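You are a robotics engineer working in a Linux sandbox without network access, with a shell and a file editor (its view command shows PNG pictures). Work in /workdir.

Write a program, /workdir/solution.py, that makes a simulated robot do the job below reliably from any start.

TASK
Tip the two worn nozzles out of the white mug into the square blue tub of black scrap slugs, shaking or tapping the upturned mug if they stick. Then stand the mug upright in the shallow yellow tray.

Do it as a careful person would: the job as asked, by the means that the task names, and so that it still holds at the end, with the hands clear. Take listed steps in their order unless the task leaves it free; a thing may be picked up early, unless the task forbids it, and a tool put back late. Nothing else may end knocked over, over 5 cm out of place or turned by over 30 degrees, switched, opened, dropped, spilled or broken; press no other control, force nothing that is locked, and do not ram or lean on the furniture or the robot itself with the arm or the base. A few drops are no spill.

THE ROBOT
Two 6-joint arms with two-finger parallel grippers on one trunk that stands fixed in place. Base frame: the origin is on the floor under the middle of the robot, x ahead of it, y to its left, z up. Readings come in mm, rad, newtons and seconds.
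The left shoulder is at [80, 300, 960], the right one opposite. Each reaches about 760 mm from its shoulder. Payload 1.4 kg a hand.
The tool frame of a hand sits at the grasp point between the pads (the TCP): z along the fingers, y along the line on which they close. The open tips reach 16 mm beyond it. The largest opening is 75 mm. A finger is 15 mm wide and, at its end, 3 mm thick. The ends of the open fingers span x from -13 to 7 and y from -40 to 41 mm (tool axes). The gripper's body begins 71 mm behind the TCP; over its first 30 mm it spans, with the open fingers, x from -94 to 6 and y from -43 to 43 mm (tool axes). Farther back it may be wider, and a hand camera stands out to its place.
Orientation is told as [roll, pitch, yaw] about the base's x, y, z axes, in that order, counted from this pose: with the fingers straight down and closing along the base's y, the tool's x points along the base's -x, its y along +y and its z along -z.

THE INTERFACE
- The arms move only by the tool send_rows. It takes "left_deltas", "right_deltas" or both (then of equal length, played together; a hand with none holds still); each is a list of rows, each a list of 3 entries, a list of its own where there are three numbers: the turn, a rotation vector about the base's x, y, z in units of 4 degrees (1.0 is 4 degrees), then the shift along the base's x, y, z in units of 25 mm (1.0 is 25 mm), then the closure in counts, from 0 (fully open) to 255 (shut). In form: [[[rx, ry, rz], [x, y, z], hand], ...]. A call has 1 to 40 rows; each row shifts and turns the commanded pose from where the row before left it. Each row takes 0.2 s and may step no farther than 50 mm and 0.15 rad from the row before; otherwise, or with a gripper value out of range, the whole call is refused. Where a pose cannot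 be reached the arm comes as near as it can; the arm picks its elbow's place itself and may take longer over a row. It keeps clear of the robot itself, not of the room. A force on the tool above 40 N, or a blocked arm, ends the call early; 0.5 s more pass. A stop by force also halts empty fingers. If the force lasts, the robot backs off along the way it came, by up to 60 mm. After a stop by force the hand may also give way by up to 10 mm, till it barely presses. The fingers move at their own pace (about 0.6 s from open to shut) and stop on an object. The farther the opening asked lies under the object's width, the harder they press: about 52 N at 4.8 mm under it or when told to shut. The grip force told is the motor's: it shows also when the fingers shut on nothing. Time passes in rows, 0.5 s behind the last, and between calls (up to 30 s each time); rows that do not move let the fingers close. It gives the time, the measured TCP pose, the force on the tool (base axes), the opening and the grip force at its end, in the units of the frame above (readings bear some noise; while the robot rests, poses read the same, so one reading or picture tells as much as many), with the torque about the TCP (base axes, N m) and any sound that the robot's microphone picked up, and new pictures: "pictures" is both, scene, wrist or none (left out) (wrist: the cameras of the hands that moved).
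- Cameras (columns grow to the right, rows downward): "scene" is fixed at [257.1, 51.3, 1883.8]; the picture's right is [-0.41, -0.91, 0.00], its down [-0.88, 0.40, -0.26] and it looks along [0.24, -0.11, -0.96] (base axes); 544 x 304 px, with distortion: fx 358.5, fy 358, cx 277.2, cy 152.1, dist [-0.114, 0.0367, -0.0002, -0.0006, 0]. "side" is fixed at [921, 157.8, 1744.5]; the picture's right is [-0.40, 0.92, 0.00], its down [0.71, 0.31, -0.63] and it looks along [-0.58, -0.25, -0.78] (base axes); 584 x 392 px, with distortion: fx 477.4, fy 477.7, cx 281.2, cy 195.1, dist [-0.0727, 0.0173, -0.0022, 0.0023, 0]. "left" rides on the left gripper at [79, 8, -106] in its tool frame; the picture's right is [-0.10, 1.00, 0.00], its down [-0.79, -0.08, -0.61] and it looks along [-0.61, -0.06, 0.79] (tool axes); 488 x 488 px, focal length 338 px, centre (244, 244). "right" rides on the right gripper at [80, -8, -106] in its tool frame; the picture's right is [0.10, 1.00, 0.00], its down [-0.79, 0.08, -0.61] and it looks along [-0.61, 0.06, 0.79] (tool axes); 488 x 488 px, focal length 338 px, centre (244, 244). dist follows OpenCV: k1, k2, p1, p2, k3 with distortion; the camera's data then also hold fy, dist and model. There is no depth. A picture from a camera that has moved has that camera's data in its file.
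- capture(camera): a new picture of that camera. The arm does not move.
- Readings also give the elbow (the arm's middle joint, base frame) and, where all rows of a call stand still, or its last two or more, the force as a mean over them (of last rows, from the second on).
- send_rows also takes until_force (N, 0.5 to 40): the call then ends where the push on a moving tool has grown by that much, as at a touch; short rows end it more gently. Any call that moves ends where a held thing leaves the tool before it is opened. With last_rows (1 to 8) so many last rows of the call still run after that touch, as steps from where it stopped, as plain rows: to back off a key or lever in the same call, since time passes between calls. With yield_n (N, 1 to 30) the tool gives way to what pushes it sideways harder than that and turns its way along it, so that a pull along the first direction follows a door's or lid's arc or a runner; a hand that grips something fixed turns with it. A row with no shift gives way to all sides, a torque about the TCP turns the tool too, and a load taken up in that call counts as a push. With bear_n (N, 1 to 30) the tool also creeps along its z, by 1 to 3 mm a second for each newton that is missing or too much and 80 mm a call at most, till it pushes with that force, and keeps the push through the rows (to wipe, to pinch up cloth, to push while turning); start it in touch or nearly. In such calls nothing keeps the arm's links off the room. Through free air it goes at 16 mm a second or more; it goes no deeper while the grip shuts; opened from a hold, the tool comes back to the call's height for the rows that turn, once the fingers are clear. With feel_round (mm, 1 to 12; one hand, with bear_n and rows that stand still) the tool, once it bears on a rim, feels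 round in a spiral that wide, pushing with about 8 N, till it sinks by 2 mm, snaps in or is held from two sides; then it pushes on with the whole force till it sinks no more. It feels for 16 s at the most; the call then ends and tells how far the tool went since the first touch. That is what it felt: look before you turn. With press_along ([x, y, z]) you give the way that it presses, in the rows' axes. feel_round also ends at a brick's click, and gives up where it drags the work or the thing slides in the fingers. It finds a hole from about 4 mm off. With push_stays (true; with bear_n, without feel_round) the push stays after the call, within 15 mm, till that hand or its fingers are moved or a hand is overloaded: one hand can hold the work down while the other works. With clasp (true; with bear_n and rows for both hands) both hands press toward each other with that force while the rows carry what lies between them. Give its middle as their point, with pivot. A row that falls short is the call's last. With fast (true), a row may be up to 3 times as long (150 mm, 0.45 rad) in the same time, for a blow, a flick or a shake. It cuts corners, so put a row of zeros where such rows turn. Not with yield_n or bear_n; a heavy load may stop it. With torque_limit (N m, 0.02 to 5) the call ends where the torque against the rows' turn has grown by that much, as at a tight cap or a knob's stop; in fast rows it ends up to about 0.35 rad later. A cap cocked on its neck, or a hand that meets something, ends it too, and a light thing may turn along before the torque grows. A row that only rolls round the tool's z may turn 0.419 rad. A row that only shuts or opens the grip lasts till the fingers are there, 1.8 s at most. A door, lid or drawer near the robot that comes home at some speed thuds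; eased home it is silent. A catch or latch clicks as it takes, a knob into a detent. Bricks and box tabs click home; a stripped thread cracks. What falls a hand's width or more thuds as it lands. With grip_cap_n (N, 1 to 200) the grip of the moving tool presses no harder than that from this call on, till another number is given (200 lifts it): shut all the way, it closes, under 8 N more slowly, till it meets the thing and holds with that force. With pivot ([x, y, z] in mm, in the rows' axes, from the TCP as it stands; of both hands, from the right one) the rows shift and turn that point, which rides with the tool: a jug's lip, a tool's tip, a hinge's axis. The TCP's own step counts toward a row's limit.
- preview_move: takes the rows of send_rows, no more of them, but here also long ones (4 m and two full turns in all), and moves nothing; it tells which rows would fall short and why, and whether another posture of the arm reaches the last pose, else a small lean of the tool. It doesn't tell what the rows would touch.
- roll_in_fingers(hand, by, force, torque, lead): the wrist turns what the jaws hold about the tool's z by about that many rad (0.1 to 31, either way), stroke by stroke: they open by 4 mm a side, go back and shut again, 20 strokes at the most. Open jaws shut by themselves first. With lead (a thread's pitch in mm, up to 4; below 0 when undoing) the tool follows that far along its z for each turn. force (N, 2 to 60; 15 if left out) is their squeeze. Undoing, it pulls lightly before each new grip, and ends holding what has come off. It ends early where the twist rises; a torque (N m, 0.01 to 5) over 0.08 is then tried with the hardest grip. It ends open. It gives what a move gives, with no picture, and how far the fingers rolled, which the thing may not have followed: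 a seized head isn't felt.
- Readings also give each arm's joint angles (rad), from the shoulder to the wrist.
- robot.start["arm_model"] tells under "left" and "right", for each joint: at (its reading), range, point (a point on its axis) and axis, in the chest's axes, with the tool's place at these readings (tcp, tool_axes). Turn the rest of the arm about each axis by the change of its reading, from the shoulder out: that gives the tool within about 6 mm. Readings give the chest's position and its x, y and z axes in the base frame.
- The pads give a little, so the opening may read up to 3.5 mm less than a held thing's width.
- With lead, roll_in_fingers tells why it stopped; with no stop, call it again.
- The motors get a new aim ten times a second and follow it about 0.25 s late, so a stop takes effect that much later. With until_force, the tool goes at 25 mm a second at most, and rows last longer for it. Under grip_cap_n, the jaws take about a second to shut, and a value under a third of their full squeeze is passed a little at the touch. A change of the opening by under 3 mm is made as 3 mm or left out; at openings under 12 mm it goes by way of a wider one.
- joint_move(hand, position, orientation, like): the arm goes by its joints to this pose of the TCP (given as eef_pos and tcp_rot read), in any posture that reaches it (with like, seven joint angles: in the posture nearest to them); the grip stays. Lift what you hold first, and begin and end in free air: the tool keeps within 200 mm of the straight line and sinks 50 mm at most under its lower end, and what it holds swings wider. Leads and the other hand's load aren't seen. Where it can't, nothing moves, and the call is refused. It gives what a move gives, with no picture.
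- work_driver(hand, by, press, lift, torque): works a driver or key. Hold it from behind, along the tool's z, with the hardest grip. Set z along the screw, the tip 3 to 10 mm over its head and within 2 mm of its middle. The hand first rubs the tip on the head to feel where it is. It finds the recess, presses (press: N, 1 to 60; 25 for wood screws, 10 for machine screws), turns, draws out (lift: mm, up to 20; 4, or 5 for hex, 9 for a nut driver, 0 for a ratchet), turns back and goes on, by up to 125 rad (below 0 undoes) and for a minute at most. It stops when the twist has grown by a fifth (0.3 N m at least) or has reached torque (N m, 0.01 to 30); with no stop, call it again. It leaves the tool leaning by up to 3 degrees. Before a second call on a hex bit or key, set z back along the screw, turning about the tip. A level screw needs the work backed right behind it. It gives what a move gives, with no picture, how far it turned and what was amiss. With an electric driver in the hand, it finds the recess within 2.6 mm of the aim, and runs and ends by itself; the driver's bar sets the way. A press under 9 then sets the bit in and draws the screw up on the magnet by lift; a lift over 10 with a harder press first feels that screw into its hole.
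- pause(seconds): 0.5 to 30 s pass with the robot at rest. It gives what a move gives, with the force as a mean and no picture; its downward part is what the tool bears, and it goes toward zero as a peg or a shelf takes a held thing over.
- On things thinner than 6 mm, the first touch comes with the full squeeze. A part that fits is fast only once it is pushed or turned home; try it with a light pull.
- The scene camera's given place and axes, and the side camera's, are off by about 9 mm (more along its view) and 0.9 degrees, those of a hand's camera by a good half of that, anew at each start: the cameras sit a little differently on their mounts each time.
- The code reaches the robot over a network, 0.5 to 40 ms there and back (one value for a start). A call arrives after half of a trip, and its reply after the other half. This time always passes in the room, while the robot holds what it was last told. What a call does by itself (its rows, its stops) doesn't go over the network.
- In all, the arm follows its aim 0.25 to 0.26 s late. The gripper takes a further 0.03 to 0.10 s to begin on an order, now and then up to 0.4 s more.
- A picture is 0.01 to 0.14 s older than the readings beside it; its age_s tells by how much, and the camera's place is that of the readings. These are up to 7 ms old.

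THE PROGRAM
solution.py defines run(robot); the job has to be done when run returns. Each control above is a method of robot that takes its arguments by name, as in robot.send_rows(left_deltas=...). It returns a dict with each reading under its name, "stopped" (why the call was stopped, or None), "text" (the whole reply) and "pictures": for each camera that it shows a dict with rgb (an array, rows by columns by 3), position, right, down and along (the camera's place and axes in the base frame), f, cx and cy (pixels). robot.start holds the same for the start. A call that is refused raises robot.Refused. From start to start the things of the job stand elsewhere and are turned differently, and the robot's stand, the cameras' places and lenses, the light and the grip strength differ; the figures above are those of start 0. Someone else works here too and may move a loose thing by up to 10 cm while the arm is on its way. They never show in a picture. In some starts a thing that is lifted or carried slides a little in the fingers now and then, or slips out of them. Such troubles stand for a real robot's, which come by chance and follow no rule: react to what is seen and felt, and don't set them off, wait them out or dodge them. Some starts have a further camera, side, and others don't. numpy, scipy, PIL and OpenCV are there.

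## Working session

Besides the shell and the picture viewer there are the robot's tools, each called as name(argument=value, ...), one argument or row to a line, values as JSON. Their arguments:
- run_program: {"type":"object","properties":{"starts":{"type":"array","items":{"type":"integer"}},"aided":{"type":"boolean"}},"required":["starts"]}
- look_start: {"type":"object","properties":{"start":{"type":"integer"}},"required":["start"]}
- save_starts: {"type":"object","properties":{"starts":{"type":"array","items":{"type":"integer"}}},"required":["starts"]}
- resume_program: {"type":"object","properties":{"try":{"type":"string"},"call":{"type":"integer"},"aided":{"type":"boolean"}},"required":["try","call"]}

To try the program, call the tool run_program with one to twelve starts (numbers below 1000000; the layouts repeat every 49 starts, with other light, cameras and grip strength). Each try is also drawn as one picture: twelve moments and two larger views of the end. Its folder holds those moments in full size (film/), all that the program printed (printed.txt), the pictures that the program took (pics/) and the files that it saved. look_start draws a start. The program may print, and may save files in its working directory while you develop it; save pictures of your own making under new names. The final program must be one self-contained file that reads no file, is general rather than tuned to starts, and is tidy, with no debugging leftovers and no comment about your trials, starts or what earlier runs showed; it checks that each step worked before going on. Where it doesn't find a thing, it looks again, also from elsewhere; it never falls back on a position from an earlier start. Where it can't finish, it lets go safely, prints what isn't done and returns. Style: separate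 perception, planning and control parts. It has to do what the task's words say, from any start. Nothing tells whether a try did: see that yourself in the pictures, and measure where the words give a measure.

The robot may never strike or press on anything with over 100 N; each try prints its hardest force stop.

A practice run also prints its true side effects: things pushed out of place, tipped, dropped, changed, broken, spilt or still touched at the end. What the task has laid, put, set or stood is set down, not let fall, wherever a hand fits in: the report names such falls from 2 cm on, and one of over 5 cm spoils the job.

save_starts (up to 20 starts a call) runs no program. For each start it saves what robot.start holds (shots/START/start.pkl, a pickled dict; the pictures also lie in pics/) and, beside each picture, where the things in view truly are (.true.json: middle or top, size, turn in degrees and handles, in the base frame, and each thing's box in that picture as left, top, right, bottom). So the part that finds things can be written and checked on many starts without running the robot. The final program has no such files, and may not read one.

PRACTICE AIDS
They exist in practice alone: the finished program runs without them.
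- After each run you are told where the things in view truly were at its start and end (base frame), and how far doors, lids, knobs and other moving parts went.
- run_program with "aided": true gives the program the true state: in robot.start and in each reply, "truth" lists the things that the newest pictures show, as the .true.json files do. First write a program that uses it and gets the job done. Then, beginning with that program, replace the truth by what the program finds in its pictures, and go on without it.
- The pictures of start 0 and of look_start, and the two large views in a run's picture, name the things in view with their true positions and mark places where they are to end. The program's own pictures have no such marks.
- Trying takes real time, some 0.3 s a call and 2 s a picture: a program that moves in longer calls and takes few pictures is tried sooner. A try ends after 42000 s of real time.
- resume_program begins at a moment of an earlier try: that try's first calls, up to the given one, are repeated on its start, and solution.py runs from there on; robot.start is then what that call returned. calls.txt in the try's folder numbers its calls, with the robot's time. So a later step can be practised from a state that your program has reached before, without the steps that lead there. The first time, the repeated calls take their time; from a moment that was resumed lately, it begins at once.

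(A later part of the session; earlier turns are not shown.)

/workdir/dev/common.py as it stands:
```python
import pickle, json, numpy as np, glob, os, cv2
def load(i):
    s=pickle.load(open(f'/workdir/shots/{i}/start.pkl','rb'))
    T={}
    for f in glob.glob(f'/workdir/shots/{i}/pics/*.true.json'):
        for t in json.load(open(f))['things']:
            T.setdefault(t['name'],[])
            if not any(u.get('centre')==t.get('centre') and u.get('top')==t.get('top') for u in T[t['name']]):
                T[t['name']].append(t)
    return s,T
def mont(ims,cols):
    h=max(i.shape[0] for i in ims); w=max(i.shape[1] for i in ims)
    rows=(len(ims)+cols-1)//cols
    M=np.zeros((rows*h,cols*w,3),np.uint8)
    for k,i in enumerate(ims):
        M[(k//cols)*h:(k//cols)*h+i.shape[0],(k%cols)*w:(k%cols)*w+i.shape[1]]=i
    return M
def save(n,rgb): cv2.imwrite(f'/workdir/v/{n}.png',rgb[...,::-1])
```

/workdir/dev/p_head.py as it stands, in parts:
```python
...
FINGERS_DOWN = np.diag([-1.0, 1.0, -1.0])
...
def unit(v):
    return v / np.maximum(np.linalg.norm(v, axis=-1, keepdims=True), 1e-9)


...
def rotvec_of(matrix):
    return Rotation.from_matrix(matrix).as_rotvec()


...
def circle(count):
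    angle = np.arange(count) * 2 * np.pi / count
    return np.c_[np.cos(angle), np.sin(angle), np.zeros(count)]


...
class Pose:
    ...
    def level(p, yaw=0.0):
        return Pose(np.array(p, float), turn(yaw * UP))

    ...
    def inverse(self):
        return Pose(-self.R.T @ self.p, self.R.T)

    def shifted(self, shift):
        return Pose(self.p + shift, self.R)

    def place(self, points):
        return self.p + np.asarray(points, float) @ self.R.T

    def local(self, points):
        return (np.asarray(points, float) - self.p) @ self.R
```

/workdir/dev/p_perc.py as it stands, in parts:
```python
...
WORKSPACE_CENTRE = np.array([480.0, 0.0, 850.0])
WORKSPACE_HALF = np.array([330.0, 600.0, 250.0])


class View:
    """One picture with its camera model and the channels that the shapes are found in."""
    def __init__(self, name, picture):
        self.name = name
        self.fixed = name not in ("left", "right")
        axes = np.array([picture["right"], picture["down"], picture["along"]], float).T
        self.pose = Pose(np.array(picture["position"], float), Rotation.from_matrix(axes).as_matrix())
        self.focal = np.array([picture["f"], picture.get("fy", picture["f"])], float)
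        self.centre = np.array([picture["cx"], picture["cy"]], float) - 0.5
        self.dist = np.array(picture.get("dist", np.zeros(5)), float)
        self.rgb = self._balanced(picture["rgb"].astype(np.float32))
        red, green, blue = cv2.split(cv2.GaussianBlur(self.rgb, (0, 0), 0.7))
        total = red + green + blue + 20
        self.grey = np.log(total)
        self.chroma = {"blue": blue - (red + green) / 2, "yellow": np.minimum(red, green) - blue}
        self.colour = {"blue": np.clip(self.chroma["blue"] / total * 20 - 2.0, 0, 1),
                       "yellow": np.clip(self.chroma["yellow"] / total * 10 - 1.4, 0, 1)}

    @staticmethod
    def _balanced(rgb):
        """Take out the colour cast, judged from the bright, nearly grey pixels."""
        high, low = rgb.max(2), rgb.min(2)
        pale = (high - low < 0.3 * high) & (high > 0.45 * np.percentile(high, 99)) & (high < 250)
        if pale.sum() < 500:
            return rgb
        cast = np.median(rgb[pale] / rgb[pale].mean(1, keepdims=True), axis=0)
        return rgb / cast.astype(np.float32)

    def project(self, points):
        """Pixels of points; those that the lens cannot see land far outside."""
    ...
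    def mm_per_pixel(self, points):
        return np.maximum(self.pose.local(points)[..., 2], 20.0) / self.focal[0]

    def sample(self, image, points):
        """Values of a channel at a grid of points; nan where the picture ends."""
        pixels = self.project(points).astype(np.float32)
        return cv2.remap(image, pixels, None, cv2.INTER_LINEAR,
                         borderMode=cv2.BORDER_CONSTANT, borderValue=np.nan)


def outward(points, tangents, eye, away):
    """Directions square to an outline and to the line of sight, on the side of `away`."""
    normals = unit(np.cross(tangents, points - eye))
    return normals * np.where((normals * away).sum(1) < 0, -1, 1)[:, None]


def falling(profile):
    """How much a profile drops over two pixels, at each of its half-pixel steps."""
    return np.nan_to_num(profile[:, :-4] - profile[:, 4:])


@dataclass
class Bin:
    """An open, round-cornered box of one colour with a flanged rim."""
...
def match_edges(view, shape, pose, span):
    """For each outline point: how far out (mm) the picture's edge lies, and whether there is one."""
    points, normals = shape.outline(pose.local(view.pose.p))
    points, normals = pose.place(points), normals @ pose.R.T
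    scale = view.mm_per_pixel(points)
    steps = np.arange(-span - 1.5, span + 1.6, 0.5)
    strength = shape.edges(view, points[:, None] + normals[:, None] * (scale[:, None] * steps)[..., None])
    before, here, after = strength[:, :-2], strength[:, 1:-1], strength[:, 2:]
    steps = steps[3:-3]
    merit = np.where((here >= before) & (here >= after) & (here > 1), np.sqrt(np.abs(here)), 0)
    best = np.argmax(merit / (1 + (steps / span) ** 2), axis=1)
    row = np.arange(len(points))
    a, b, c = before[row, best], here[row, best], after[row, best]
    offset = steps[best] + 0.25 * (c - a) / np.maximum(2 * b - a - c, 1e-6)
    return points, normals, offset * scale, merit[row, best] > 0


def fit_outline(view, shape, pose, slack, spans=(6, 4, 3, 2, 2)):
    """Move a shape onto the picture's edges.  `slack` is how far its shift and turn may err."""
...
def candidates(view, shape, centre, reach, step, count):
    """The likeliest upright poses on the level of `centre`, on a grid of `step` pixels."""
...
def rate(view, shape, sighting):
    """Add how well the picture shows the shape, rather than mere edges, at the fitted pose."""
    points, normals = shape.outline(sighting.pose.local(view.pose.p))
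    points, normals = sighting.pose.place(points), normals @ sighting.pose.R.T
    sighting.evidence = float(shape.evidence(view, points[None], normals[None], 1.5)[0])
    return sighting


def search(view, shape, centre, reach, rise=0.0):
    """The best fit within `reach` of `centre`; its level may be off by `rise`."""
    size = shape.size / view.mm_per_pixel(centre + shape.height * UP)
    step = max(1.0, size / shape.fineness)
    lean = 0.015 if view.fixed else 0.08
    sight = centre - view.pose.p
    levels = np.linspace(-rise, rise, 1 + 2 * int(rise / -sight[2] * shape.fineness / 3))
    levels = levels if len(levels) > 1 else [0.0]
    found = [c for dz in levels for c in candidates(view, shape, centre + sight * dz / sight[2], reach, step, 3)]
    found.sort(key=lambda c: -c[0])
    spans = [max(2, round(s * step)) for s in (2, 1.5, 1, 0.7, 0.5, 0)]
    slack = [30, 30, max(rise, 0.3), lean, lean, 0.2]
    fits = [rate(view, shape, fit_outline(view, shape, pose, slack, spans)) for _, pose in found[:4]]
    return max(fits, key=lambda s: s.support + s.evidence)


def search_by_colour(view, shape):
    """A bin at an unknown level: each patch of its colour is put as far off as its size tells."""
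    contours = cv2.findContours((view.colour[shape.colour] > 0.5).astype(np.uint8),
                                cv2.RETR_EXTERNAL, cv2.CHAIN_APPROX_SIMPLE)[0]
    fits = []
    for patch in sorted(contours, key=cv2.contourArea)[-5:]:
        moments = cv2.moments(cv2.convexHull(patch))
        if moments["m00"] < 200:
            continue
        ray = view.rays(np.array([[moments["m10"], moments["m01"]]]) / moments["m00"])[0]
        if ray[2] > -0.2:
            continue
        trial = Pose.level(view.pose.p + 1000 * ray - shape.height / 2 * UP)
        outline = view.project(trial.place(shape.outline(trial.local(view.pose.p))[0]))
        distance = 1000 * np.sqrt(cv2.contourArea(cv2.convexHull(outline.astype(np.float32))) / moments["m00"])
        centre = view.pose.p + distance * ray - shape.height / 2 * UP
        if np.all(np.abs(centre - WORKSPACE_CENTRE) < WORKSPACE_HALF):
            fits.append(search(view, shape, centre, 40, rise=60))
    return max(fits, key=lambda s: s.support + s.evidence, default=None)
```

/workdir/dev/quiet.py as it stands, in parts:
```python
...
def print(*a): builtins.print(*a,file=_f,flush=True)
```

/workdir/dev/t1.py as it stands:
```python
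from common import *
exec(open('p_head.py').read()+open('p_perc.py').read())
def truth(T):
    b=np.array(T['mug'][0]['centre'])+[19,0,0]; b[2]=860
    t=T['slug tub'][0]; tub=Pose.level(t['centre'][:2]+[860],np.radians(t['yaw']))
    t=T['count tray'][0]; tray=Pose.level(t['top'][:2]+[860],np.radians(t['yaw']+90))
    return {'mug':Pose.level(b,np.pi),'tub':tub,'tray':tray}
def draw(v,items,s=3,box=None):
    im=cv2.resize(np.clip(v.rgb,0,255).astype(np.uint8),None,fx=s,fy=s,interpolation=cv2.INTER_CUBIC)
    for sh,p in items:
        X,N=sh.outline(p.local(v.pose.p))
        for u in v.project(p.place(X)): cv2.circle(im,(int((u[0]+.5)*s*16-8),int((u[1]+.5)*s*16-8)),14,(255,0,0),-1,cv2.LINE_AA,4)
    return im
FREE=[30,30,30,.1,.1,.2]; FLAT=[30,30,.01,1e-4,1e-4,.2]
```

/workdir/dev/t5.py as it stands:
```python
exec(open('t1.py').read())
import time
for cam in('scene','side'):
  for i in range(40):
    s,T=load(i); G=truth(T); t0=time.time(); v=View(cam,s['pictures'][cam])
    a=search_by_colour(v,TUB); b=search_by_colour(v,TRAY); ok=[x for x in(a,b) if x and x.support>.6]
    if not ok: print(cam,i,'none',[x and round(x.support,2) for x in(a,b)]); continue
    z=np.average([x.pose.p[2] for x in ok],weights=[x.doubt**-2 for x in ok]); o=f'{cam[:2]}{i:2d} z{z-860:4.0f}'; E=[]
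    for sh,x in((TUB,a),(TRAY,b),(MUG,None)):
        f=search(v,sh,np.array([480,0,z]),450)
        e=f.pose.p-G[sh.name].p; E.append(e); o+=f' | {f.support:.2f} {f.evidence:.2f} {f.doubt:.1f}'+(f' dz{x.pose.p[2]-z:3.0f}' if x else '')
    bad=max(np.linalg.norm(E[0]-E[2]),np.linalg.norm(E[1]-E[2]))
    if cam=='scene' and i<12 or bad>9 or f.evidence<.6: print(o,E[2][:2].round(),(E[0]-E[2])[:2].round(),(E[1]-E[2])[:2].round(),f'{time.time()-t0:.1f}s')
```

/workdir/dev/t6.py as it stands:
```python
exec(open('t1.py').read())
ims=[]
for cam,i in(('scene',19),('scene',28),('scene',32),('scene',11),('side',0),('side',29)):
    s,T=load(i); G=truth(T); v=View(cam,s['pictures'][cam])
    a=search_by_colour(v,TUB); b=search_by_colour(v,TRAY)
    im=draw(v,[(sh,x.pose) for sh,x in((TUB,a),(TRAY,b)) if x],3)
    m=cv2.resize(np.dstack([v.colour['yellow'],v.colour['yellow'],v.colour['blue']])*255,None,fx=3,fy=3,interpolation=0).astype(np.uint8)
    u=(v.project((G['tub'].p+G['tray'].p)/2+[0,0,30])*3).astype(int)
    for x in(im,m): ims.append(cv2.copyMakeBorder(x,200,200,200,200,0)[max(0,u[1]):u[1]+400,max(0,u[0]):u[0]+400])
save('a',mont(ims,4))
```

View /workdir/v/a.png

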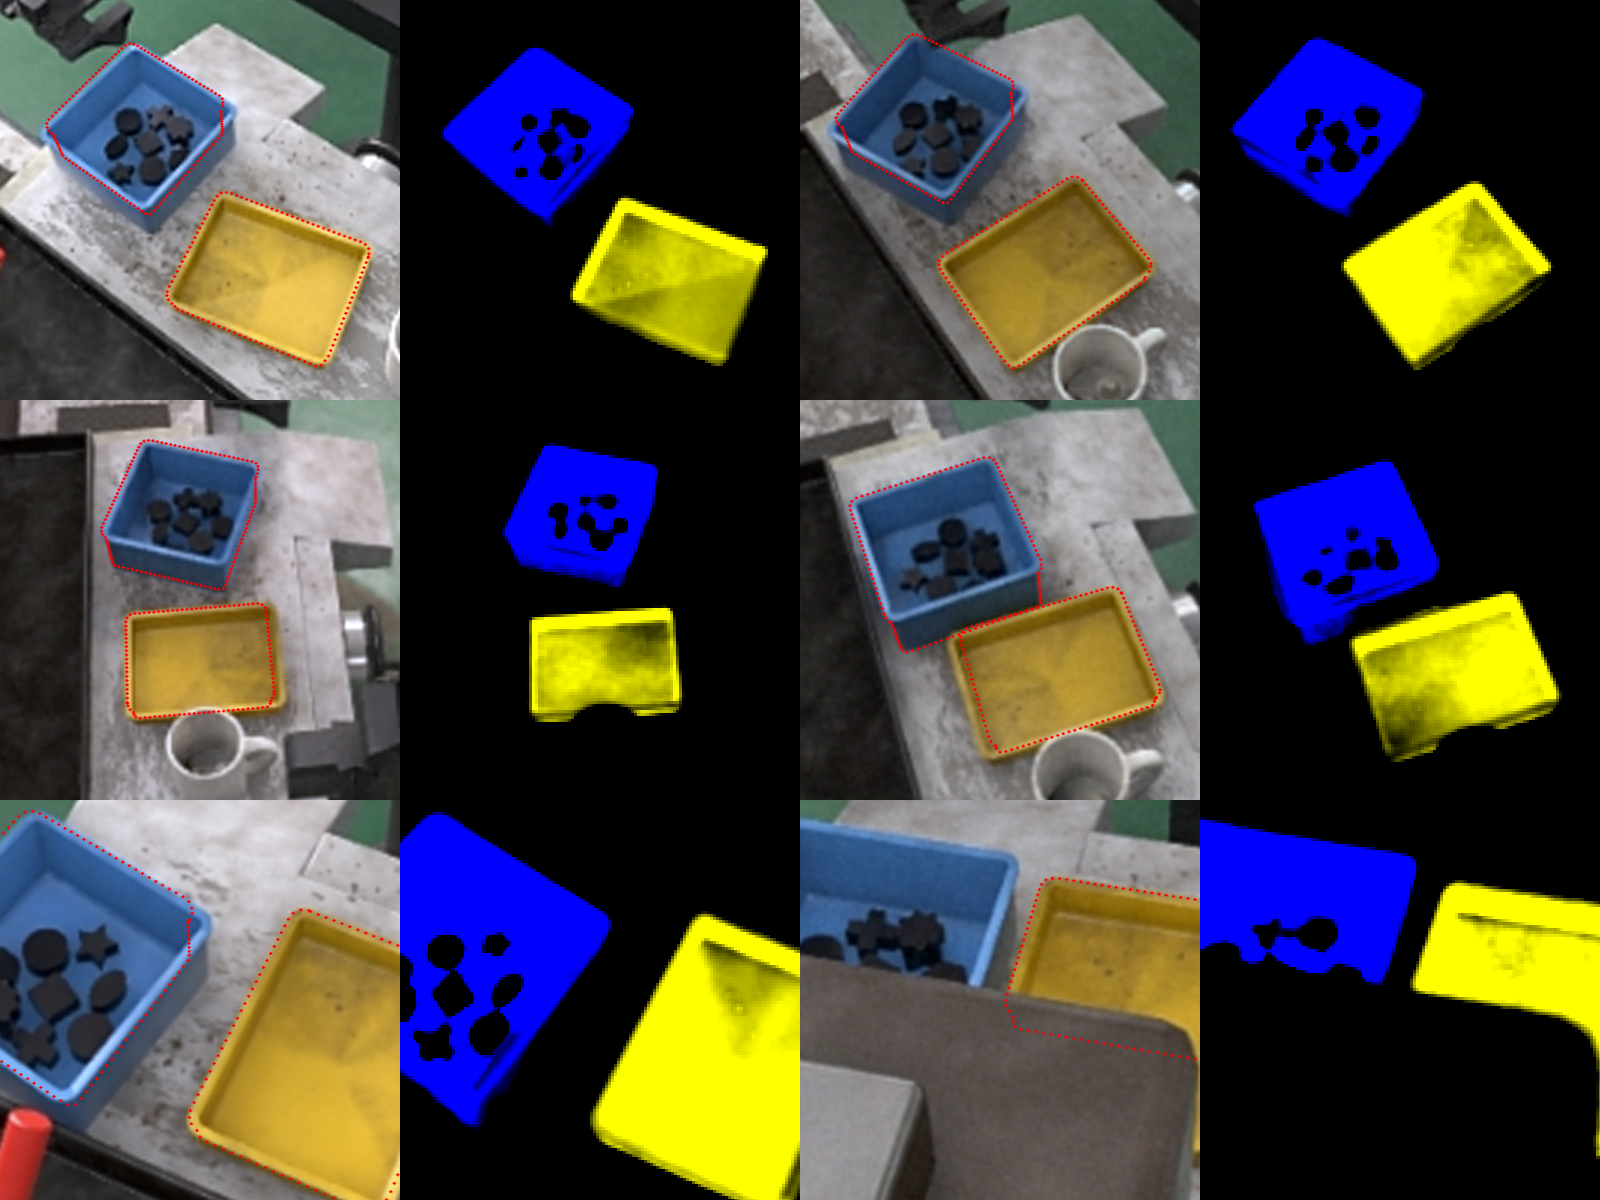

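```bash
cd /workdir/dev; python - <<'E'
s=open('p_perc.py').read()
a=s.index('        total = red + green + blue + 20'); b=s.index('    @staticmethod\n    def _balanced')
s=s[:a]+'''        self.channel = {"white": (red + green + blue) / 3,
                        "blue": np.maximum(blue - (red + green) / 2, 0),
                        "yellow": np.maximum(np.minimum(red, green) - blue, 0)}
        self.purity = {colour: image / (self.channel["white"] + 8) for colour, image in self.channel.items()}

'''+s[b:]
a=s.index('def falling('); b=s.index('@dataclass\nclass Sighting')
s=s[:a]+'''class Vessel:
    """An open vessel, known by its rim: a bright, flat band round a rectangle with round corners."""

    def __init__(self, name, colour, half, corner, band, height, symmetry):
        self.name, self.colour, self.half, self.corner = name, colour, np.array(half), corner
        self.band, self.height, self.symmetry = band, height, symmetry
        angle = (np.arange(4)[:, None] + np.linspace(0, 1, 12)).ravel() * np.pi / 2
        self.away = np.c_[np.cos(angle), np.sin(angle), np.zeros(48)]
        side = np.repeat([[1, 1], [-1, 1], [-1, -1], [1, -1]], 12, axis=0)
        rim = np.c_[side * (self.half - corner), np.full(48, height)] + corner * self.away
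        run = np.cumsum(np.linalg.norm(rim - np.roll(rim, 1, axis=0), axis=1) + 1e-6)
        at = np.arange(56) * run[-1] / 56
        self.rim, self.away = (np.transpose([np.interp(at, run, c, period=run[-1]) for c in v.T])
                               for v in (rim, self.away))

    def outline(self, pose, eye):
        """The rim's outer and inner edge, with normals that lead off it across the line of sight."""
        points = pose.place(np.r_[self.rim, self.rim - self.band * self.away])
        away = np.r_[self.away, -self.away] @ pose.R.T
        normals = unit(np.cross(np.cross(pose.R[:, 2], away), points - eye))
        return points, normals * np.where((normals * away).sum(1) < 0, -1, 1)[:, None]

    def evidence(self, view, points, normals, step):
        """From 0 to 1, how much each of some outlines looks like this rim, blurred over `step` pixels."""
        image = np.log(cv2.GaussianBlur(view.channel[self.colour], (0, 0), 0.4 * step) + 8)
        half = points.shape[1] // 2
        middle = (points[:, :half] + points[:, half:]) / 2
        rim = view.sample(image, middle)
        off = view.sample(image, points + normals * (1.2 + 0.6 * step) * view.mm_per_pixel(points)[..., None])
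        outer, inner = np.nan_to_num(rim - off[:, :half]), np.nan_to_num(rim - off[:, half:])
        if self.colour == "white":
            return (np.tanh(inner / 0.12) + np.tanh(np.minimum(inner, outer) / 0.08)).mean(1) / 2
        coloured = np.nan_to_num(view.sample(view.purity[self.colour], middle)) > 0.25
        return (coloured * (0.8 * np.tanh(outer / 0.4) + 0.2 * np.tanh(inner / 0.15))).mean(1)

    def edges(self, view, lines):
        """How steeply the rim's colour falls along each line; 1 is the least that counts."""
        profile = view.sample(view.channel[self.colour], lines)
        strength = (profile[:, :-4] - profile[:, 4:]) / (2.5 + 0.04 * profile[:, :-4])
        if self.colour != "white":
            strength *= view.sample(view.purity[self.colour], lines[:, :-4]) > 0.2
        return np.nan_to_num(strength)


TUB = Vessel("tub", "blue", (78.5, 78.5), 10.5, 6.5, 70.0, np.pi / 2)
TRAY = Vessel("tray", "yellow", (88.0, 68.0), 10.5, 6.0, 30.0, np.pi)
MUG = Vessel("mug", "white", (39.2, 39.2), 39.2, 4.2, 95.0, 0.0)


'''+s[b:]
a=s.index('def outward('); b=s.index('class Vessel')
s=s[:a]+s[b:]
s=s.replace('''    points, normals = shape.outline(pose.local(view.pose.p))
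    points, normals = pose.place(points), normals @ pose.R.T
''','''    points, normals = shape.outline(pose, view.pose.p)
''').replace('''        points, normals = shape.outline(pose.local(view.pose.p))
        points, normals = pose.place(points[::2]), normals[::2] @ pose.R.T
''','''        points, normals = (v[::2] for v in shape.outline(pose, view.pose.p))
''').replace('''    points, normals = shape.outline(sighting.pose.local(view.pose.p))
    points, normals = sighting.pose.place(points), normals @ sighting.pose.R.T
''','''    points, normals = shape.outline(sighting.pose, view.pose.p)
''').replace("size = shape.size / view","size = 2 * shape.half[0] / view").replace('shape.fineness / 3','10').replace('shape.fineness','30')
s=s.replace("view.colour[shape.colour] > 0.5","view.purity[shape.colour] > 0.35").replace("view.project(trial.place(shape.outline(trial.local(view.pose.p))[0]))","view.project(trial.place(np.r_[shape.rim, shape.rim * [0.9, 0.9, 0]]))").replace('rise=60','rise=80')
open('p_perc.py','w').write(s)
s=open('t1.py').read().replace("X,N=sh.outline(p.local(v.pose.p))","X,N=sh.outline(p,v.pose.p)").replace("p.place(X)","X"); open('t1.py','w').write(s)
s=open('t6.py').read().replace("v.colour","v.purity").replace("])*255","]).clip(0,1)*255"); open('t6.py','w').write(s)
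E
python t5.py
```

```text
scene 0 none [np.float64(0.47), np.float64(0.5)]
scene 1 none [np.float64(0.5), np.float64(0.5)]
scene 2 none [np.float64(0.5), np.float64(0.5)]
scene 3 none [np.float64(0.5), np.float64(0.5)]
scene 4 none [np.float64(0.44), np.float64(0.41)]
scene 5 none [np.float64(0.5), np.float64(0.51)]
sc 6 z  19 | 0.61 0.64 1.2 dz  0 | 0.46 0.60 1.2 dz  4 | 0.98 0.94 0.8 [-7.  4.] [2. 7.] [1. 1.] 6.4s
sc 7 z  20 | 0.61 0.74 0.8 dz  0 | 0.65 0.70 0.9 dz  7 | 0.93 0.90 0.7 [ 2. 11.] [-0.  6.] [0. 2.] 6.5s
scene 8 none [np.float64(0.56), np.float64(0.49)]
scene 9 none [np.float64(0.51), np.float64(0.5)]
scene 10 none [np.float64(0.5), np.float64(0.5)]
scene 11 none [np.float64(0.51), np.float64(0.42)]
scene 12 none [np.float64(0.51), np.float64(0.46)]
scene 13 none [np.float64(0.5), np.float64(0.5)]
scene 14 none [np.float64(0.53), np.float64(0.5)]
scene 15 none [np.float64(0.52), np.float64(0.5)]
scene 16 none [np.float64(0.5), np.float64(0.5)]
scene 17 none [np.float64(0.5), np.float64(0.5)]
scene 18 none [np.float64(0.54), np.float64(0.5)]
scene 19 none [np.float64(0.51), np.float64(0.5)]
scene 20 none [np.float64(0.54), np.float64(0.5)]
scene 21 none [np.float64(0.51), np.float64(0.4)]
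scene 22 none [np.float64(0.57), np.float64(0.5)]
scene 23 none [np.float64(0.46), np.float64(0.5)]
scene 24 none [np.float64(0.51), np.float64(0.5)]
scene 25 none [np.float64(0.41), np.float64(0.5)]
scene 26 none [np.float64(0.5), np.float64(0.4)]
scene 27 none [np.float64(0.45), np.float64(0.37)]
scene 28 none [np.float64(0.55), np.float64(0.5)]
scene 30 none [np.float64(0.5), np.float64(0.5)]
scene 31 none [np.float64(0.48), np.float64(0.4)]
scene 32 none [np.float64(0.44), np.float64(0.43)]
scene 33 none [np.float64(0.39), np.float64(0.5)]
scene 34 none [np.float64(0.52), np.float64(0.5)]
scene 35 none [np.float64(0.49), np.float64(0.5)]
scene 36 none [np.float64(0.5), np.float64(0.38)]
scene 37 none [np.float64(0.5), np.float64(0.41)]
scene 38 none [np.float64(0.52), np.float64(0.49)]
scene 39 none [np.float64(0.5), np.float64(0.5)]
side 1 none [np.float64(0.59), np.float64(0.5)]
side 2 none [np.float64(0.58), np.float64(0.47)]
side 3 none [np.float64(0.56), np.float64(0.49)]
side 4 none [np.float64(0.49), np.float64(0.47)]
side 7 none [np.float64(0.51), np.float64(0.47)]
side 8 none [np.float64(0.5), np.float64(0.49)]
side 9 none [np.float64(0.57), np.float64(0.49)]
side 10 none [np.float64(0.5), np.float64(0.4)]
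side 11 none [np.float64(0.52), np.float64(0.42)]
side 13 none [np.float64(0.43), np.float64(0.46)]
side 14 none [np.float64(0.6), np.float64(0.49)]
side 15 none [np.float64(0.47), np.float64(0.5)]
side 16 none [np.float64(0.55), np.float64(0.5)]
side 17 none [np.float64(0.47), np.float64(0.5)]
side 18 none [np.float64(0.46), np.float64(0.5)]
side 19 none [np.float64(0.51), np.float64(0.5)]
side 20 none [np.float64(0.57), np.float64(0.5)]
side 24 none [np.float64(0.48), np.float64(0.54)]
side 26 none [np.float64(0.59), np.float64(0.47)]
side 27 none [np.float64(0.59), np.float64(0.5)]
side 29 none [None, np.float64(0.27)]
side 30 none [np.float64(0.59), np.float64(0.5)]
side 31 none [np.float64(0.5), None]
side 34 none [np.float64(0.54), np.float64(0.5)]
side 35 none [np.float64(0.5), np.float64(0.5)]
side 38 none [np.float64(0.29), np.float64(0.54)]
```

```bash
cd /workdir/dev; cat > t4.py <<'E'
exec(open('t1.py').read())
import warnings; warnings.simplefilter('ignore')
class All:
    def __init__(s,G): s.G=G
    def outline(s,pose,eye):
        o=[sh.outline(pose@s.G[sh.name],eye) for sh in(TUB,TRAY,MUG)]
        return np.concatenate([a for a,b in o]),np.concatenate([b for a,b in o])
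    def edges(s,v,L):
        return np.concatenate([sh.edges(v,l) for sh,l in zip((TUB,TRAY,MUG),np.split(L,3))])
def go(v,G):
    A=All(G); c=max(candidates(v,TUB,G['tub'].p,60,2,1)+candidates(v,TRAY,G['tray'].p,60,2,1),key=lambda c:c[0])
    sh=min((c[1].p-G[k].p for k in('tub','tray')),key=np.linalg.norm)
    f=fit_outline(v,A,Pose.level(sh),[30,30,30,.05,.05,.05],(6,4,3,2,2)); X,N,o,ok=match_edges(v,A,f.pose,2.5)
    o=np.where(ok,o,np.nan).reshape(3,2,56); near=(N[:,2]<0).reshape(3,2,56)[:,0]
    return [f.support]+[np.nanmean(o[k,j][near[k]==n]) for k in range(3) for j in(0,1) for n in(0,1)]+list(ok.reshape(6,56).mean(1))
np.set_printoptions(linewidth=200,suppress=True)
print('sup | tub out far,near in far,near | tray | mug | found')
for cam in('scene','side'):
    out=[]
    for i in range(40):
        s,T=load(i); out.append(go(View(cam,s['pictures'][cam]),truth(T)))
    out=np.array(out); g=out[:,0]>.5; print(cam,g.sum(),np.nanmean(out[g],0).round(2),'\n        ',np.nanstd(out[g],0).round(2))
E
python t4.py
```

```text
sup | tub out far,near in far,near | tray | mug | found
scene 40 [0.62 0.2  3.91 5.73 1.77 0.88 1.81 6.23 4.16 1.25 1.52 1.52 1.33 0.97 0.47 0.98 0.36 0.91 0.97] 
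         [0.04 0.66 1.22 2.02 1.16 0.27 0.72 1.14 1.18 0.59 0.84 0.4  0.53 0.06 0.13 0.04 0.22 0.08 0.06]
side 38 [0.63 0.66 2.25 3.51 1.26 1.01 2.07 3.9  2.21 1.17 1.55 0.9  0.63 0.95 0.57 0.95 0.35 0.92 0.98] 
         [0.06 0.71 1.12 2.03 1.02 0.45 1.39 1.83 1.59 0.53 1.01 0.79 0.78 0.1  0.15 0.11 0.18 0.06 0.04]
```

```bash
cd /workdir/dev; python - <<'E'
s=open('p_perc.py').read()
a=s.index('class Vessel'); b=s.index('@dataclass\nclass Sighting')
s=s[:a]+'''class Vessel:
    """An open vessel, known by its rim, which runs round a rectangle with round corners."""

    def __init__(self, name, colour, half, corner, wall, height, symmetry):
        self.name, self.colour, self.half = name, colour, np.array(half)
        self.wall, self.height, self.symmetry = wall, height, symmetry
        angle = (np.arange(4)[:, None] + np.linspace(0, 1, 12)).ravel() * np.pi / 2
        away = np.c_[np.cos(angle), np.sin(angle), np.zeros(48)]
        side = np.repeat([[1, 1], [-1, 1], [-1, -1], [1, -1]], 12, axis=0)
        rim = np.c_[side * (self.half - corner), np.full(48, height)] + corner * away
        run = np.cumsum(np.linalg.norm(rim - np.roll(rim, 1, axis=0), axis=1) + 1e-6)
        at = np.arange(56) * run[-1] / 56
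        self.rim, self.away = (np.transpose([np.interp(at, run, c, period=run[-1]) for c in v.T])
                               for v in (rim, away))

    def outline(self, pose, eye):
        """Points on the rim's outer edge, and normals that lead off it across the line of sight."""
        points, away = pose.place(self.rim), self.away @ pose.R.T
        normals = unit(np.cross(np.cross(pose.R[:, 2], away), points - eye))
        return points, normals * np.where((normals * away).sum(1) < 0, -1, 1)[:, None]

    def edges(self, view, lines):
        """How steeply the rim's colour falls along each line; 1 is the least that counts."""
        profile = view.sample(view.channel[self.colour], lines)
        return np.nan_to_num((profile[:, :-4] - profile[:, 4:]) / (2.5 + 0.04 * profile[:, :-4]))

    def contrast(self, view, on, off, step):
        """By what factor (as a logarithm) the colour is stronger at `on` than at `off`."""
        image = np.log(cv2.GaussianBlur(view.channel[self.colour], (0, 0), 0.4 * step) + 8)
        return np.nan_to_num(view.sample(image, on) - view.sample(image, off))


class Bin(Vessel):
    """A box of one strong colour, with a flange round its rim."""
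    flange_depth = 4.0

    def outline(self, pose, eye):
        points, normals = super().outline(pose, eye)
        return points - self.flange_depth * np.outer(normals @ pose.R[:, 2] < 0, pose.R[:, 2]), normals

    def coloured(self, view, points):
        return view.sample(view.purity[self.colour], points) > 0.25

    def edges(self, view, lines):
        return super().edges(view, lines) * self.coloured(view, lines[:, :-4])

    def evidence(self, view, points, normals, step):
        """Up to 1: how much each of some outlines looks like this rim, blurred over `step` pixels."""
        gap = normals * (0.8 + 0.6 * step) * view.mm_per_pixel(points)[..., None]
        drop = self.contrast(view, points - 0.7 * gap, points + gap, step)
        return (self.coloured(view, points - 0.7 * gap) * np.tanh(drop / 0.4)).mean(1)


class Mug(Vessel):
    """A mug, whose rim is a bright ring round its darker inside.  Its x points to the handle."""
    handle = np.array([[48, 0, 17], [57, 0, 22], [65, 0, 31], [70, 0, 42], [72, 0, 54],
                       [72, 0, 66], [67, 0, 76], [61, 0, 81], [55, 0, 83], [47, 0, 81]], float)

    def outline(self, pose, eye):
        points, normals = super().outline(pose, eye)
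        return np.r_[points, points - self.wall * self.away @ pose.R.T], np.r_[normals, -normals]

    def evidence(self, view, points, normals, step):
        middle = (points + np.roll(points, points.shape[1] // 2, axis=1)) / 2
        gap = normals * (1.2 + 0.6 * step) * view.mm_per_pixel(points)[..., None]
        outer, inner = np.split(self.contrast(view, middle, points + gap, step), 2, axis=1)
        return (np.tanh(inner / 0.12) + np.tanh(np.minimum(inner, outer) / 0.08)).mean(1) / 2


TUB = Bin("tub", "blue", (78.8, 78.8), 10.5, 6.8, 70.0, np.pi / 2)
TRAY = Bin("tray", "yellow", (88.3, 68.3), 10.5, 6.3, 30.0, np.pi)
MUG = Mug("mug", "white", (39.2, 39.2), 39.2, 4.2, 95.0, 0.0)


'''+s[b:]
open('p_perc.py','w').write(s)
E
python t5.py
```

```text
sc 0 z  18 | 0.95 0.97 1.0 dz  4 | 0.95 0.89 1.0 dz -3 | 0.71 0.67 0.9 [-23. -28.] [5. 7.] [3. 3.] 5.3s
sc 1 z  13 | 0.98 0.89 1.3 dz  2 | 1.00 1.00 1.2 dz -1 | 0.99 0.95 0.9 [ 13. -24.] [4. 5.] [2. 1.] 4.8s
sc 2 z  33 | 1.00 0.94 1.0 dz -3 | 1.00 1.00 0.9 dz  2 | 0.97 0.94 0.8 [-9. -7.] [ 1. 10.] [-1.  4.] 4.9s
sc 3 z  21 | 1.00 0.99 1.0 dz -0 | 1.00 1.00 1.0 dz  0 | 0.86 0.93 1.0 [ 10. -16.] [11.  9.] [5. 3.] 4.7s
sc 4 z   6 | 0.82 0.87 1.5 dz -9 | 0.91 0.93 1.3 dz  4 | 0.96 0.89 0.9 [-9. 12.] [ 3. 13.] [1. 4.] 4.7s
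sc 5 z  35 | 0.98 0.96 0.9 dz -1 | 1.00 0.94 0.9 dz  1 | 0.74 0.68 0.8 [ -3. -16.] [1. 8.] [2. 3.] 5.1s
sc 6 z  19 | 1.00 0.94 1.1 dz -5 | 0.89 0.93 1.2 dz  3 | 0.97 0.94 0.8 [-7.  4.] [2. 7.] [1. 2.] 4.8s
sc 7 z  21 | 1.00 0.98 0.8 dz -4 | 1.00 1.00 0.9 dz  4 | 0.92 0.90 0.7 [ 3. 11.] [-0.  6.] [1. 3.] 5.0s
sc 8 z  24 | 0.98 0.87 1.3 dz -8 | 1.00 1.00 1.1 dz  6 | 0.98 0.95 0.8 [-10.   6.] [ 2. 10.] [1. 4.] 4.7s
sc 9 z  19 | 1.00 0.93 1.1 dz -3 | 1.00 1.00 1.0 dz  2 | 0.96 0.92 0.8 [13.  3.] [2. 6.] [1. 2.] 4.8s
sc10 z  28 | 0.98 0.96 1.0 dz -1 | 1.00 0.93 1.0 dz  2 | 0.82 0.62 1.0 [ -0. -13.] [4. 6.] [3. 2.] 4.5s
sc11 z   1 | 1.00 0.98 1.1 dz -6 | 0.95 0.92 1.2 dz  5 | 0.95 0.95 0.8 [6. 4.] [0. 7.] [1. 2.] 4.8s
sc12 z  19 | 1.00 0.89 1.3 dz -2 | 0.91 0.94 1.2 dz  1 | 0.96 0.92 0.8 [ 1. 18.] [-0. 10.] [-0.  2.] 4.8s
sc14 z   8 | 1.00 0.94 0.9 dz -2 | 1.00 0.98 0.9 dz  2 | 0.72 0.65 0.8 [  1. -14.] [6. 7.] [4. 2.] 4.8s
sc15 z   5 | 1.00 0.97 1.1 dz -8 | 1.00 1.00 1.0 dz  7 | 0.93 0.84 0.9 [ 1. 11.] [ 9. 11.] [5. 4.] 4.7s
sc19 z   9 | 0.98 0.93 1.1 dz -7 | 1.00 1.00 1.0 dz  4 | 0.95 0.91 0.9 [ 1. -1.] [ 6. 10.] [2. 5.] 4.6s
sc23 z  15 | 0.79 0.93 1.1 dz -1 | 1.00 0.98 0.9 dz  1 | 0.65 0.54 0.8 [ 2. -8.] [2. 6.] [3. 2.] 4.9s
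sc25 z  33 | 0.80 0.96 1.4 dz -4 | 1.00 1.00 1.1 dz  2 | 0.83 0.88 1.1 [1. 1.] [6. 9.] [5. 4.] 4.8s
sc33 z  24 | 0.80 0.83 1.0 dz  4 | 0.98 0.91 0.9 dz -3 | 0.96 0.86 0.8 [-15. -16.] [6. 6.] [4. 3.] 5.0s
sc34 z  21 | 0.98 0.96 1.0 dz -6 | 1.00 1.00 0.9 dz  3 | 0.96 0.95 0.9 [ 9. 20.] [-2.  9.] [0. 4.] 5.1s
sc36 z  21 | 0.98 0.92 1.3 dz -7 | 0.79 0.80 1.4 dz  8 | 0.83 0.69 0.9 [1. 2.] [5. 8.] [7. 1.] 4.7s
sc37 z  10 | 1.00 0.89 1.3 dz -9 | 0.86 0.84 1.3 dz  6 | 0.79 0.74 0.9 [ 5. 19.] [ 5. 12.] [4. 4.] 4.8s
si 2 z  38 | 1.00 0.91 1.1 dz -9 | 0.98 0.98 1.0 dz  9 | 0.82 0.80 0.9 [-12.   0.] [1. 9.] [-0.  3.] 4.7s
si 3 z  30 | 0.98 0.96 0.8 dz -4 | 1.00 1.00 1.0 dz  7 | 0.63 0.15 0.9 [-16. -22.] [3. 9.] [1. 2.] 4.7s
si 4 z  28 | 0.95 0.79 1.5 dz-17 | 0.95 0.91 1.2 dz 10 | 0.67 0.74 1.2 [-22.  14.] [ 1. 14.] [2. 4.] 4.7s
side 7 none [np.float64(0.57), np.float64(0.5)]
si 8 z  46 | 1.00 0.89 1.3 dz-19 | 0.98 1.00 1.5 dz 14 | 0.92 0.89 1.2 [-1. 15.] [ 0. 11.] [1. 4.] 4.6s
si13 z -17 | 0.46 0.52 1.8 dz-142 | 0.70 0.73 1.3 dz 36 | 0.55 0.71 1.4 [-2. 55.] [  7. -20.] [11. -4.] 4.8s
si15 z  24 | 0.93 0.89 1.0 dz -0 | 1.00 0.94 0.9 dz  0 | 0.80 0.65 1.0 [-2.  0.] [6. 7.] [4. 2.] 5.5s
si19 z  13 | 0.96 0.91 1.1 dz -7 | 1.00 1.00 1.0 dz  4 | 0.89 0.96 0.8 [-0. 30.] [ 4. 11.] [2. 6.] 4.7s
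si24 z  14 | 0.89 0.80 0.8 dz -6 | 1.00 1.00 0.9 dz  8 | 0.81 0.59 0.8 [ 2. -1.] [0. 6.] [1. 2.] 4.6s
si27 z  23 | 0.96 0.92 0.7 dz -0 | 1.00 0.94 0.7 dz  0 | 0.82 0.51 0.7 [  2. -10.] [-3.  7.] [0. 3.] 5.1s
side 29 none [None, np.float64(0.52)]
```

```bash
cd /workdir/dev; python - <<'E'
s=open('p_perc.py').read()
s=s.replace("offset = steps[best] + 0.25 * (c - a) / np.maximum(2 * b - a - c, 1e-6)","offset = steps[best] + 0.25 * (c - a) / np.maximum(2 * b - a - c, 1e-6) - BLOOM")
s=s.replace("WORKSPACE_HALF = np.array([330.0, 600.0, 250.0])\n","WORKSPACE_HALF = np.array([330.0, 600.0, 250.0])\nBLOOM = 0.45  # pixels by which a bright or strongly coloured patch spreads over its edge\n")
s=s.replace("39.2, 4.2, 95.0","39.0, 4.0, 95.0").replace("(39.2, 39.2)","(39.0, 39.0)")
open('p_perc.py','w').write(s)
E
cat > t5.py <<'E'
exec(open('t1.py').read())
np.set_printoptions(linewidth=200,suppress=True)
for cam in('scene','side'):
  O=[]
  for i in range(40):
    s,T=load(i); G=truth(T); v=View(cam,s['pictures'][cam])
    ok=[x for x in(search_by_colour(v,TUB),search_by_colour(v,TRAY)) if x and x.support>.75]
    if not ok: print(cam,i,'none'); continue
    z=np.average([x.pose.p[2] for x in ok],weights=[x.doubt**-2 for x in ok])
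    F=[search(v,sh,np.r_[G[sh.name].p[:2],z],60) for sh in(TUB,TRAY,MUG)]; E=[f.pose.p-G[k].p for f,k in zip(F,('tub','tray','mug'))]
    W=[rate(v,MUG,fit_outline(v,MUG,p,[30,30,.3,.015,.015,.2],(2,2,2,2))) for c,p in candidates(v,MUG,np.array([480,0,z]),450,1,8) if np.linalg.norm(p.p-F[2].pose.p)>15]
    w=max(W,key=lambda s:s.support+s.evidence)
    O.append([z-860,*(E[0]-E[2])[:2],*(E[1]-E[2])[:2],F[2].support,F[2].evidence,w.support,w.evidence])
    if F[2].support+F[2].evidence<1.35 or w.support+w.evidence>1: print(cam,i,np.round(O[-1],2),w.pose.p.round())
  O=np.array(O); print(O.mean(0).round(2),O.std(0).round(2),O.min(0).round(2),O.max(0).round(2),sep='\n')
E
python t5.py
```

```text
[5.64 2.24 2.44 1.89 1.24 0.92 0.83 0.45 0.34]
[8.9  3.15 1.79 1.54 0.97 0.07 0.11 0.06 0.07]
[-12.88  -3.58  -2.76  -1.49  -1.2    0.71   0.55   0.32   0.18]
[24.25 11.52  7.92  5.39  3.64  0.99  0.96  0.57  0.5 ]
side 7 none
side 8 [22.87 -0.13  4.64 -0.01  2.18  0.98  0.9   0.57  0.48] [ 25.  53. 883.]
side 10 [9.93 1.55 3.04 1.09 2.15 0.97 0.84 0.64 0.56] [466. 103. 870.]
side 20 [2.14 2.25 2.61 1.65 1.53 0.97 0.9  0.52 0.52] [ 28.  30. 862.]
side 29 none
[5.93 1.14 1.63 1.25 1.17 0.93 0.84 0.43 0.31]
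[8.98 2.21 2.83 1.29 1.15 0.05 0.1  0.08 0.08]
[-12.75  -3.47  -5.89  -1.6   -1.32   0.79   0.59   0.23   0.15]
[22.87  5.56  7.96  3.9   4.97  0.99  0.96  0.64  0.56]
```

```bash
cd /workdir/dev
cat > t7.py <<'E'
exec(open('t1.py').read())
def tool(r,side): return Pose(np.array(r[side+'_eef_pos']),Rotation.from_euler('xyz',r[side+'_tcp_rot']).as_matrix()@FINGERS_DOWN)
if __name__=='__main__':
    ims=[]; M=[]
    for i in range(40):
        s,T=load(i); v=View('left',s['pictures']['left']); t=tool(s,'left'); m=t.inverse()@v.pose; M.append(np.r_[m.p,np.degrees(rotvec_of(m.R))])
        if i in(0,3,8,12,19,21):
            im=cv2.resize((255*(v.rgb[150:330,110:400]/255).clip(0,1)**.6).astype(np.uint8),None,fx=1.8,fy=1.8,interpolation=cv2.INTER_CUBIC)
            for P in([[7,y,16] for y in(37.5,40.5,-37.5,-40.5)]+[[0,y,16] for y in(37.5,-37.5)]+[[-13,y,16] for y in(37.5,-37.5)]):
                u=(v.project(t.place(P))-[110,150]+.5)*1.8; cv2.circle(im,(int(u[0]),int(u[1])),2,(255,0,0),-1)
            ims.append(im)
    save('a',mont(ims,3)); print(np.mean(M,0).round(1),np.std(M,0).round(1))
E
python t7.py
```

```text
[  80.7    7.9 -104.7  -28.4  -31.4   91.8] [0.3 0.2 0.3 0.1 0.1 0.1]
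```

View /workdir/v/a.png

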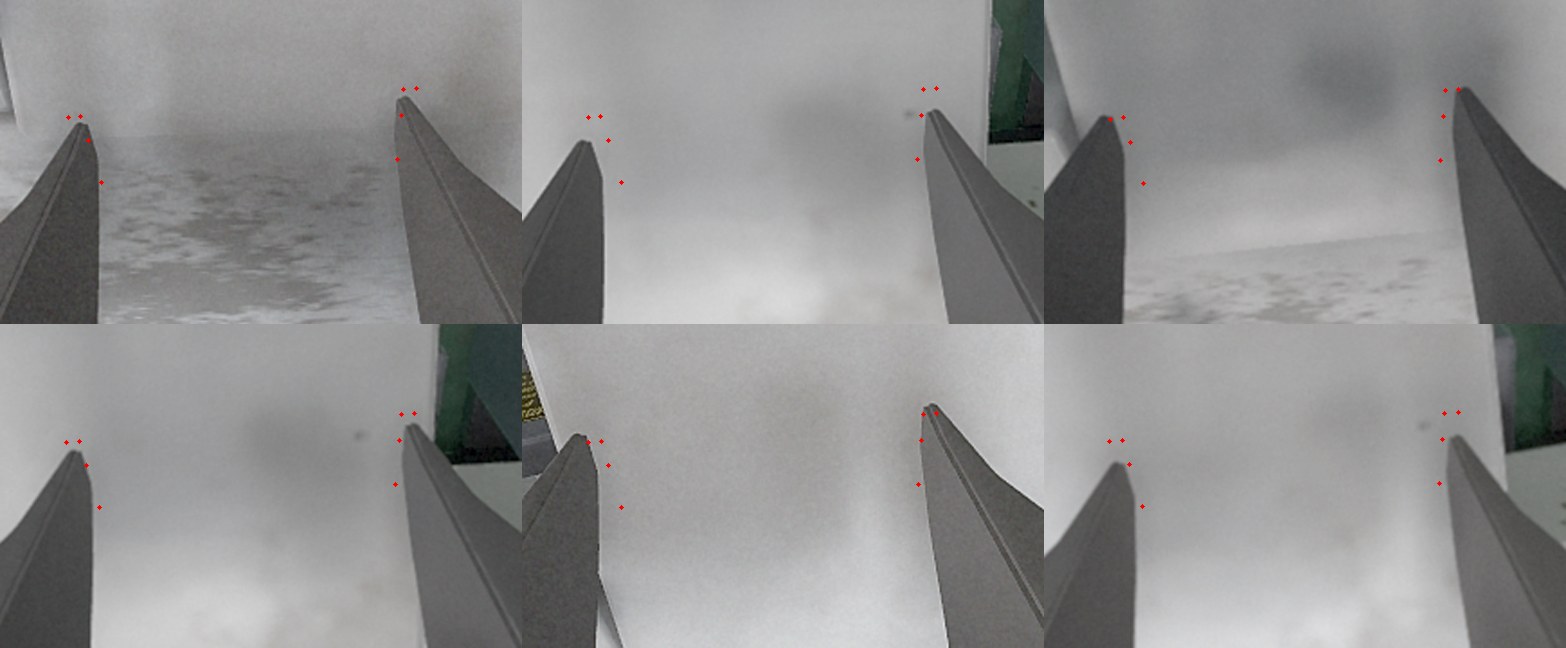

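```bash
cd /workdir/dev; python - <<'E'
s=open('p_perc.py').read()
s=s.replace('''TUB = Bin(''','''class Fingers:
    """The two dark fingertips as their own hand's camera sees them, in the tool's frame."""
    corners = np.array([[6, 20, -22], [6, 10, -6], [6, 2.5, 16], [6, 0, 16], [-3, 0, 16], [-30, 0, -12]], float)

    def __init__(self, gap):
        at = np.concatenate([k + (np.arange(n) + 0.5) / n for k, n in enumerate((6, 12, 2, 5, 14))])
        side = np.transpose([np.interp(at, range(len(self.corners)), c) for c in self.corners.T])
        side, along = side + [0, gap / 2, 0], np.diff(self.corners, axis=0)[at.astype(int)]
        self.points = np.r_[side, side * [1, -1, 1]]
        self.along = np.r_[along, along * [-1, 1, -1]]

    def outline(self, pose, eye):
        points = pose.place(self.points)
        return points, unit(np.cross(points - eye, self.along @ pose.R.T))

    def edges(self, view, lines):
        profile = view.sample(view.channel["white"], lines)
        return np.nan_to_num((profile[:, 4:] - profile[:, :-4]) / (2.5 + 0.15 * profile[:, :-4]))


TUB = Bin(''')
open('p_perc.py','w').write(s)
E
cat > t8.py <<'E'
exec(open('t7.py').read().split("if __name__")[0])
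from scipy.optimize import minimize
np.set_printoptions(linewidth=200,suppress=True)
def fing(v,t,gap):
    F=Fingers(gap); P,N=F.outline(t,v.pose.p); img=np.log(cv2.GaussianBlur(v.channel['white'],(0,0),1.5)+8)
    g=np.stack(np.meshgrid(np.arange(-15,15.1,1.5),np.arange(-15,15.1,1.5),np.arange(-24,24.1,4)),-1).reshape(-1,3)@v.pose.R.T
    e=np.tanh(np.nan_to_num(v.sample(img,P+1.5*N+g[:,None])-v.sample(img,P-1.5*N+g[:,None]))/.3).mean(1)
    return fit_outline(v,F,t.shifted(g[e.argmax()]),[6,6,6,.015,.015,.015],(6,4,3,2,2))
D=[]
for i in range(40):
    s,T=load(i)
    for side in('left','right'):
        v=View(side,s['pictures'][side]); v.rgb=v.purity=None; v.channel={'white':v.channel['white']}; t=tool(s,side); D.append((v,t,s[side+'_finger_gap'],side))
def setp(x): Fingers.corners=np.array([[6,x[0],-22],[6,x[1],x[2]],[6,x[3],16],[6,0,16],[x[4],0,16],[x[5],0,-12]],float)
x=np.array([20,10,-6,2.5,-3,-30.]); setp(x)
S=[fing(v,t,g) for v,t,g,_ in D]; print(np.sort([s.support for s in S]).round(2)[::8])
good=np.argsort([-s.support for s in S])[:14]
def cost(x):
    setp(x); c=[]
    for k in good:
        v,t,g,_=D[k]; F=Fingers(g); f=fit_outline(v,F,Pose(S[k].pose.place([0,0,10])-t.R@[0,0,10],t.R),[6,6,6,.012,.012,.012],(5,3,2)); _,_,o,ok=match_edges(v,F,f.pose,4); c.append(np.mean(np.minimum(np.abs(o[ok]),1.5)))
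    return np.mean(c)
r=minimize(cost,x,method='Nelder-Mead',options=dict(maxfev=300,initial_simplex=np.r_[[x],x+np.diag([3,2,4,1,3,5])])); print(r.x.round(1),r.fun); setp(r.x)
S=[fing(v,t,g) for v,t,g,_ in D]
for side in('left','right'):
    K=[k for k in range(80) if D[k][3]==side]; print(np.sort([S[k].support for k in K]).round(2)[::3])
    E=np.array([np.r_[D[k][1].local(S[k].pose.p),np.degrees(rotvec_of(D[k][1].R.T@S[k].pose.R))] for k in K if S[k].support>.7]); print(len(E),E.mean(0).round(1),E.std(0).round(1),np.abs(E).max(0).round(1))
E
python t8.py
```

```text
[0.22 0.4  0.41 0.42 0.44 0.45 0.45 0.46 0.47 0.5 ]
[ 19.8   9.3  -9.2   4.4  -2.7 -24.5] 0.17699807368205495
[0.19 0.71 0.73 0.77 0.78 0.78 0.79 0.79 0.79 0.81 0.81 0.82 0.82 0.83]
38 [-1.7 -0.3 -0.  -0.2  0.2  0.1] [4.7 3.  6.  0.3 0.2 0.3] [ 9.5  7.3 12.7  0.8  0.6  0.6]
[0.63 0.65 0.68 0.71 0.72 0.73 0.78 0.79 0.79 0.81 0.81 0.82 0.82 0.85]
31 [-2.6 -2.1 -2.9  0.4  0.2 -0.3] [4.4 3.2 4.9 0.3 0.1 0.3] [ 9.6  8.7 14.8  0.9  0.6  0.8]
```

```bash
cd /workdir/dev; sed -i 's/corners = np.array(\[\[6, 20.*/corners = np.array([[4.5, 20, -22], [4.5, 9.3, -9], [4.5, 3.4, 15], [4.5, 0, 15], [-4, 0, 15], [-26, 0, -13]])/' p_perc.py; cat > t9.py <<'E'
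exec(open('t8.py').read().split("D=[]")[0])
ims=[]
for i in (0,8):
    s,T=load(i); v=View('left',s['pictures']['left']); t=tool(s,'left'); f=fing(v,t,75); F=Fingers(75)
    P,N,o,ok=match_edges(v,F,f.pose,3); print(f.support,np.where(ok,o,9).round(1))
    im=draw(v,[(F,f.pose)],4); u=(v.project(P[[19,58]])*4).astype(int)
    for a in u: ims.append(im[a[1]-30:a[1]+340,a[0]-190:a[0]+190])
save('a',mont(ims,4))
E
python t9.py
```

```text
0.717948717948718 [ 9.   9.   9.   9.   9.  -0.8 -0.5 -0.5 -0.4 -0.2 -0.1 -0.   0.   0.2  0.2  0.4  0.4  0.5  9.   9.  -0.1 -0.  -0.  -0.  -0.1  0.   0.2  0.   0.   0.1  0.1  0.1  0.2  0.  -0.  -0.  -0.1 -0.2 -0.3
  9.   9.   9.   9.  -1.1 -0.6 -0.3 -0.2 -0.1 -0.   0.1  0.2  0.3  0.3  0.5  0.6  0.7  0.8  9.   9.  -0.  -0.  -0.  -0.  -0.1 -0.  -0.   0.   0.   0.1  0.   0.2  0.1  0.1  0.   0.  -0.1 -0.  -0.1]
0.6666666666666666 [ 9.   9.   9.   9.   9.  -0.8 -0.6 -0.5 -0.4 -0.3 -0.2 -0.1  0.1  0.2  0.3  0.4  0.5  0.6  9.   9.  -0.   0.1  0.  -0.1 -0.1 -0.1 -0.   0.   0.   0.   0.2  0.2  0.1  0.  -0.  -0.1 -0.2 -0.2 -0.3
  9.   9.   9.   9.  -1.  -0.5 -0.2 -0.1 -0.   0.   0.1  0.3  0.5  0.6  0.7  0.8  0.8  0.9  9.   9.   0.   0.1  0.   0.  -0.  -0.2 -0.2 -0.1 -0.   0.   0.2  0.2  0.1  0.1 -0.  -0.  -0.1 -0.1 -0.1]
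```

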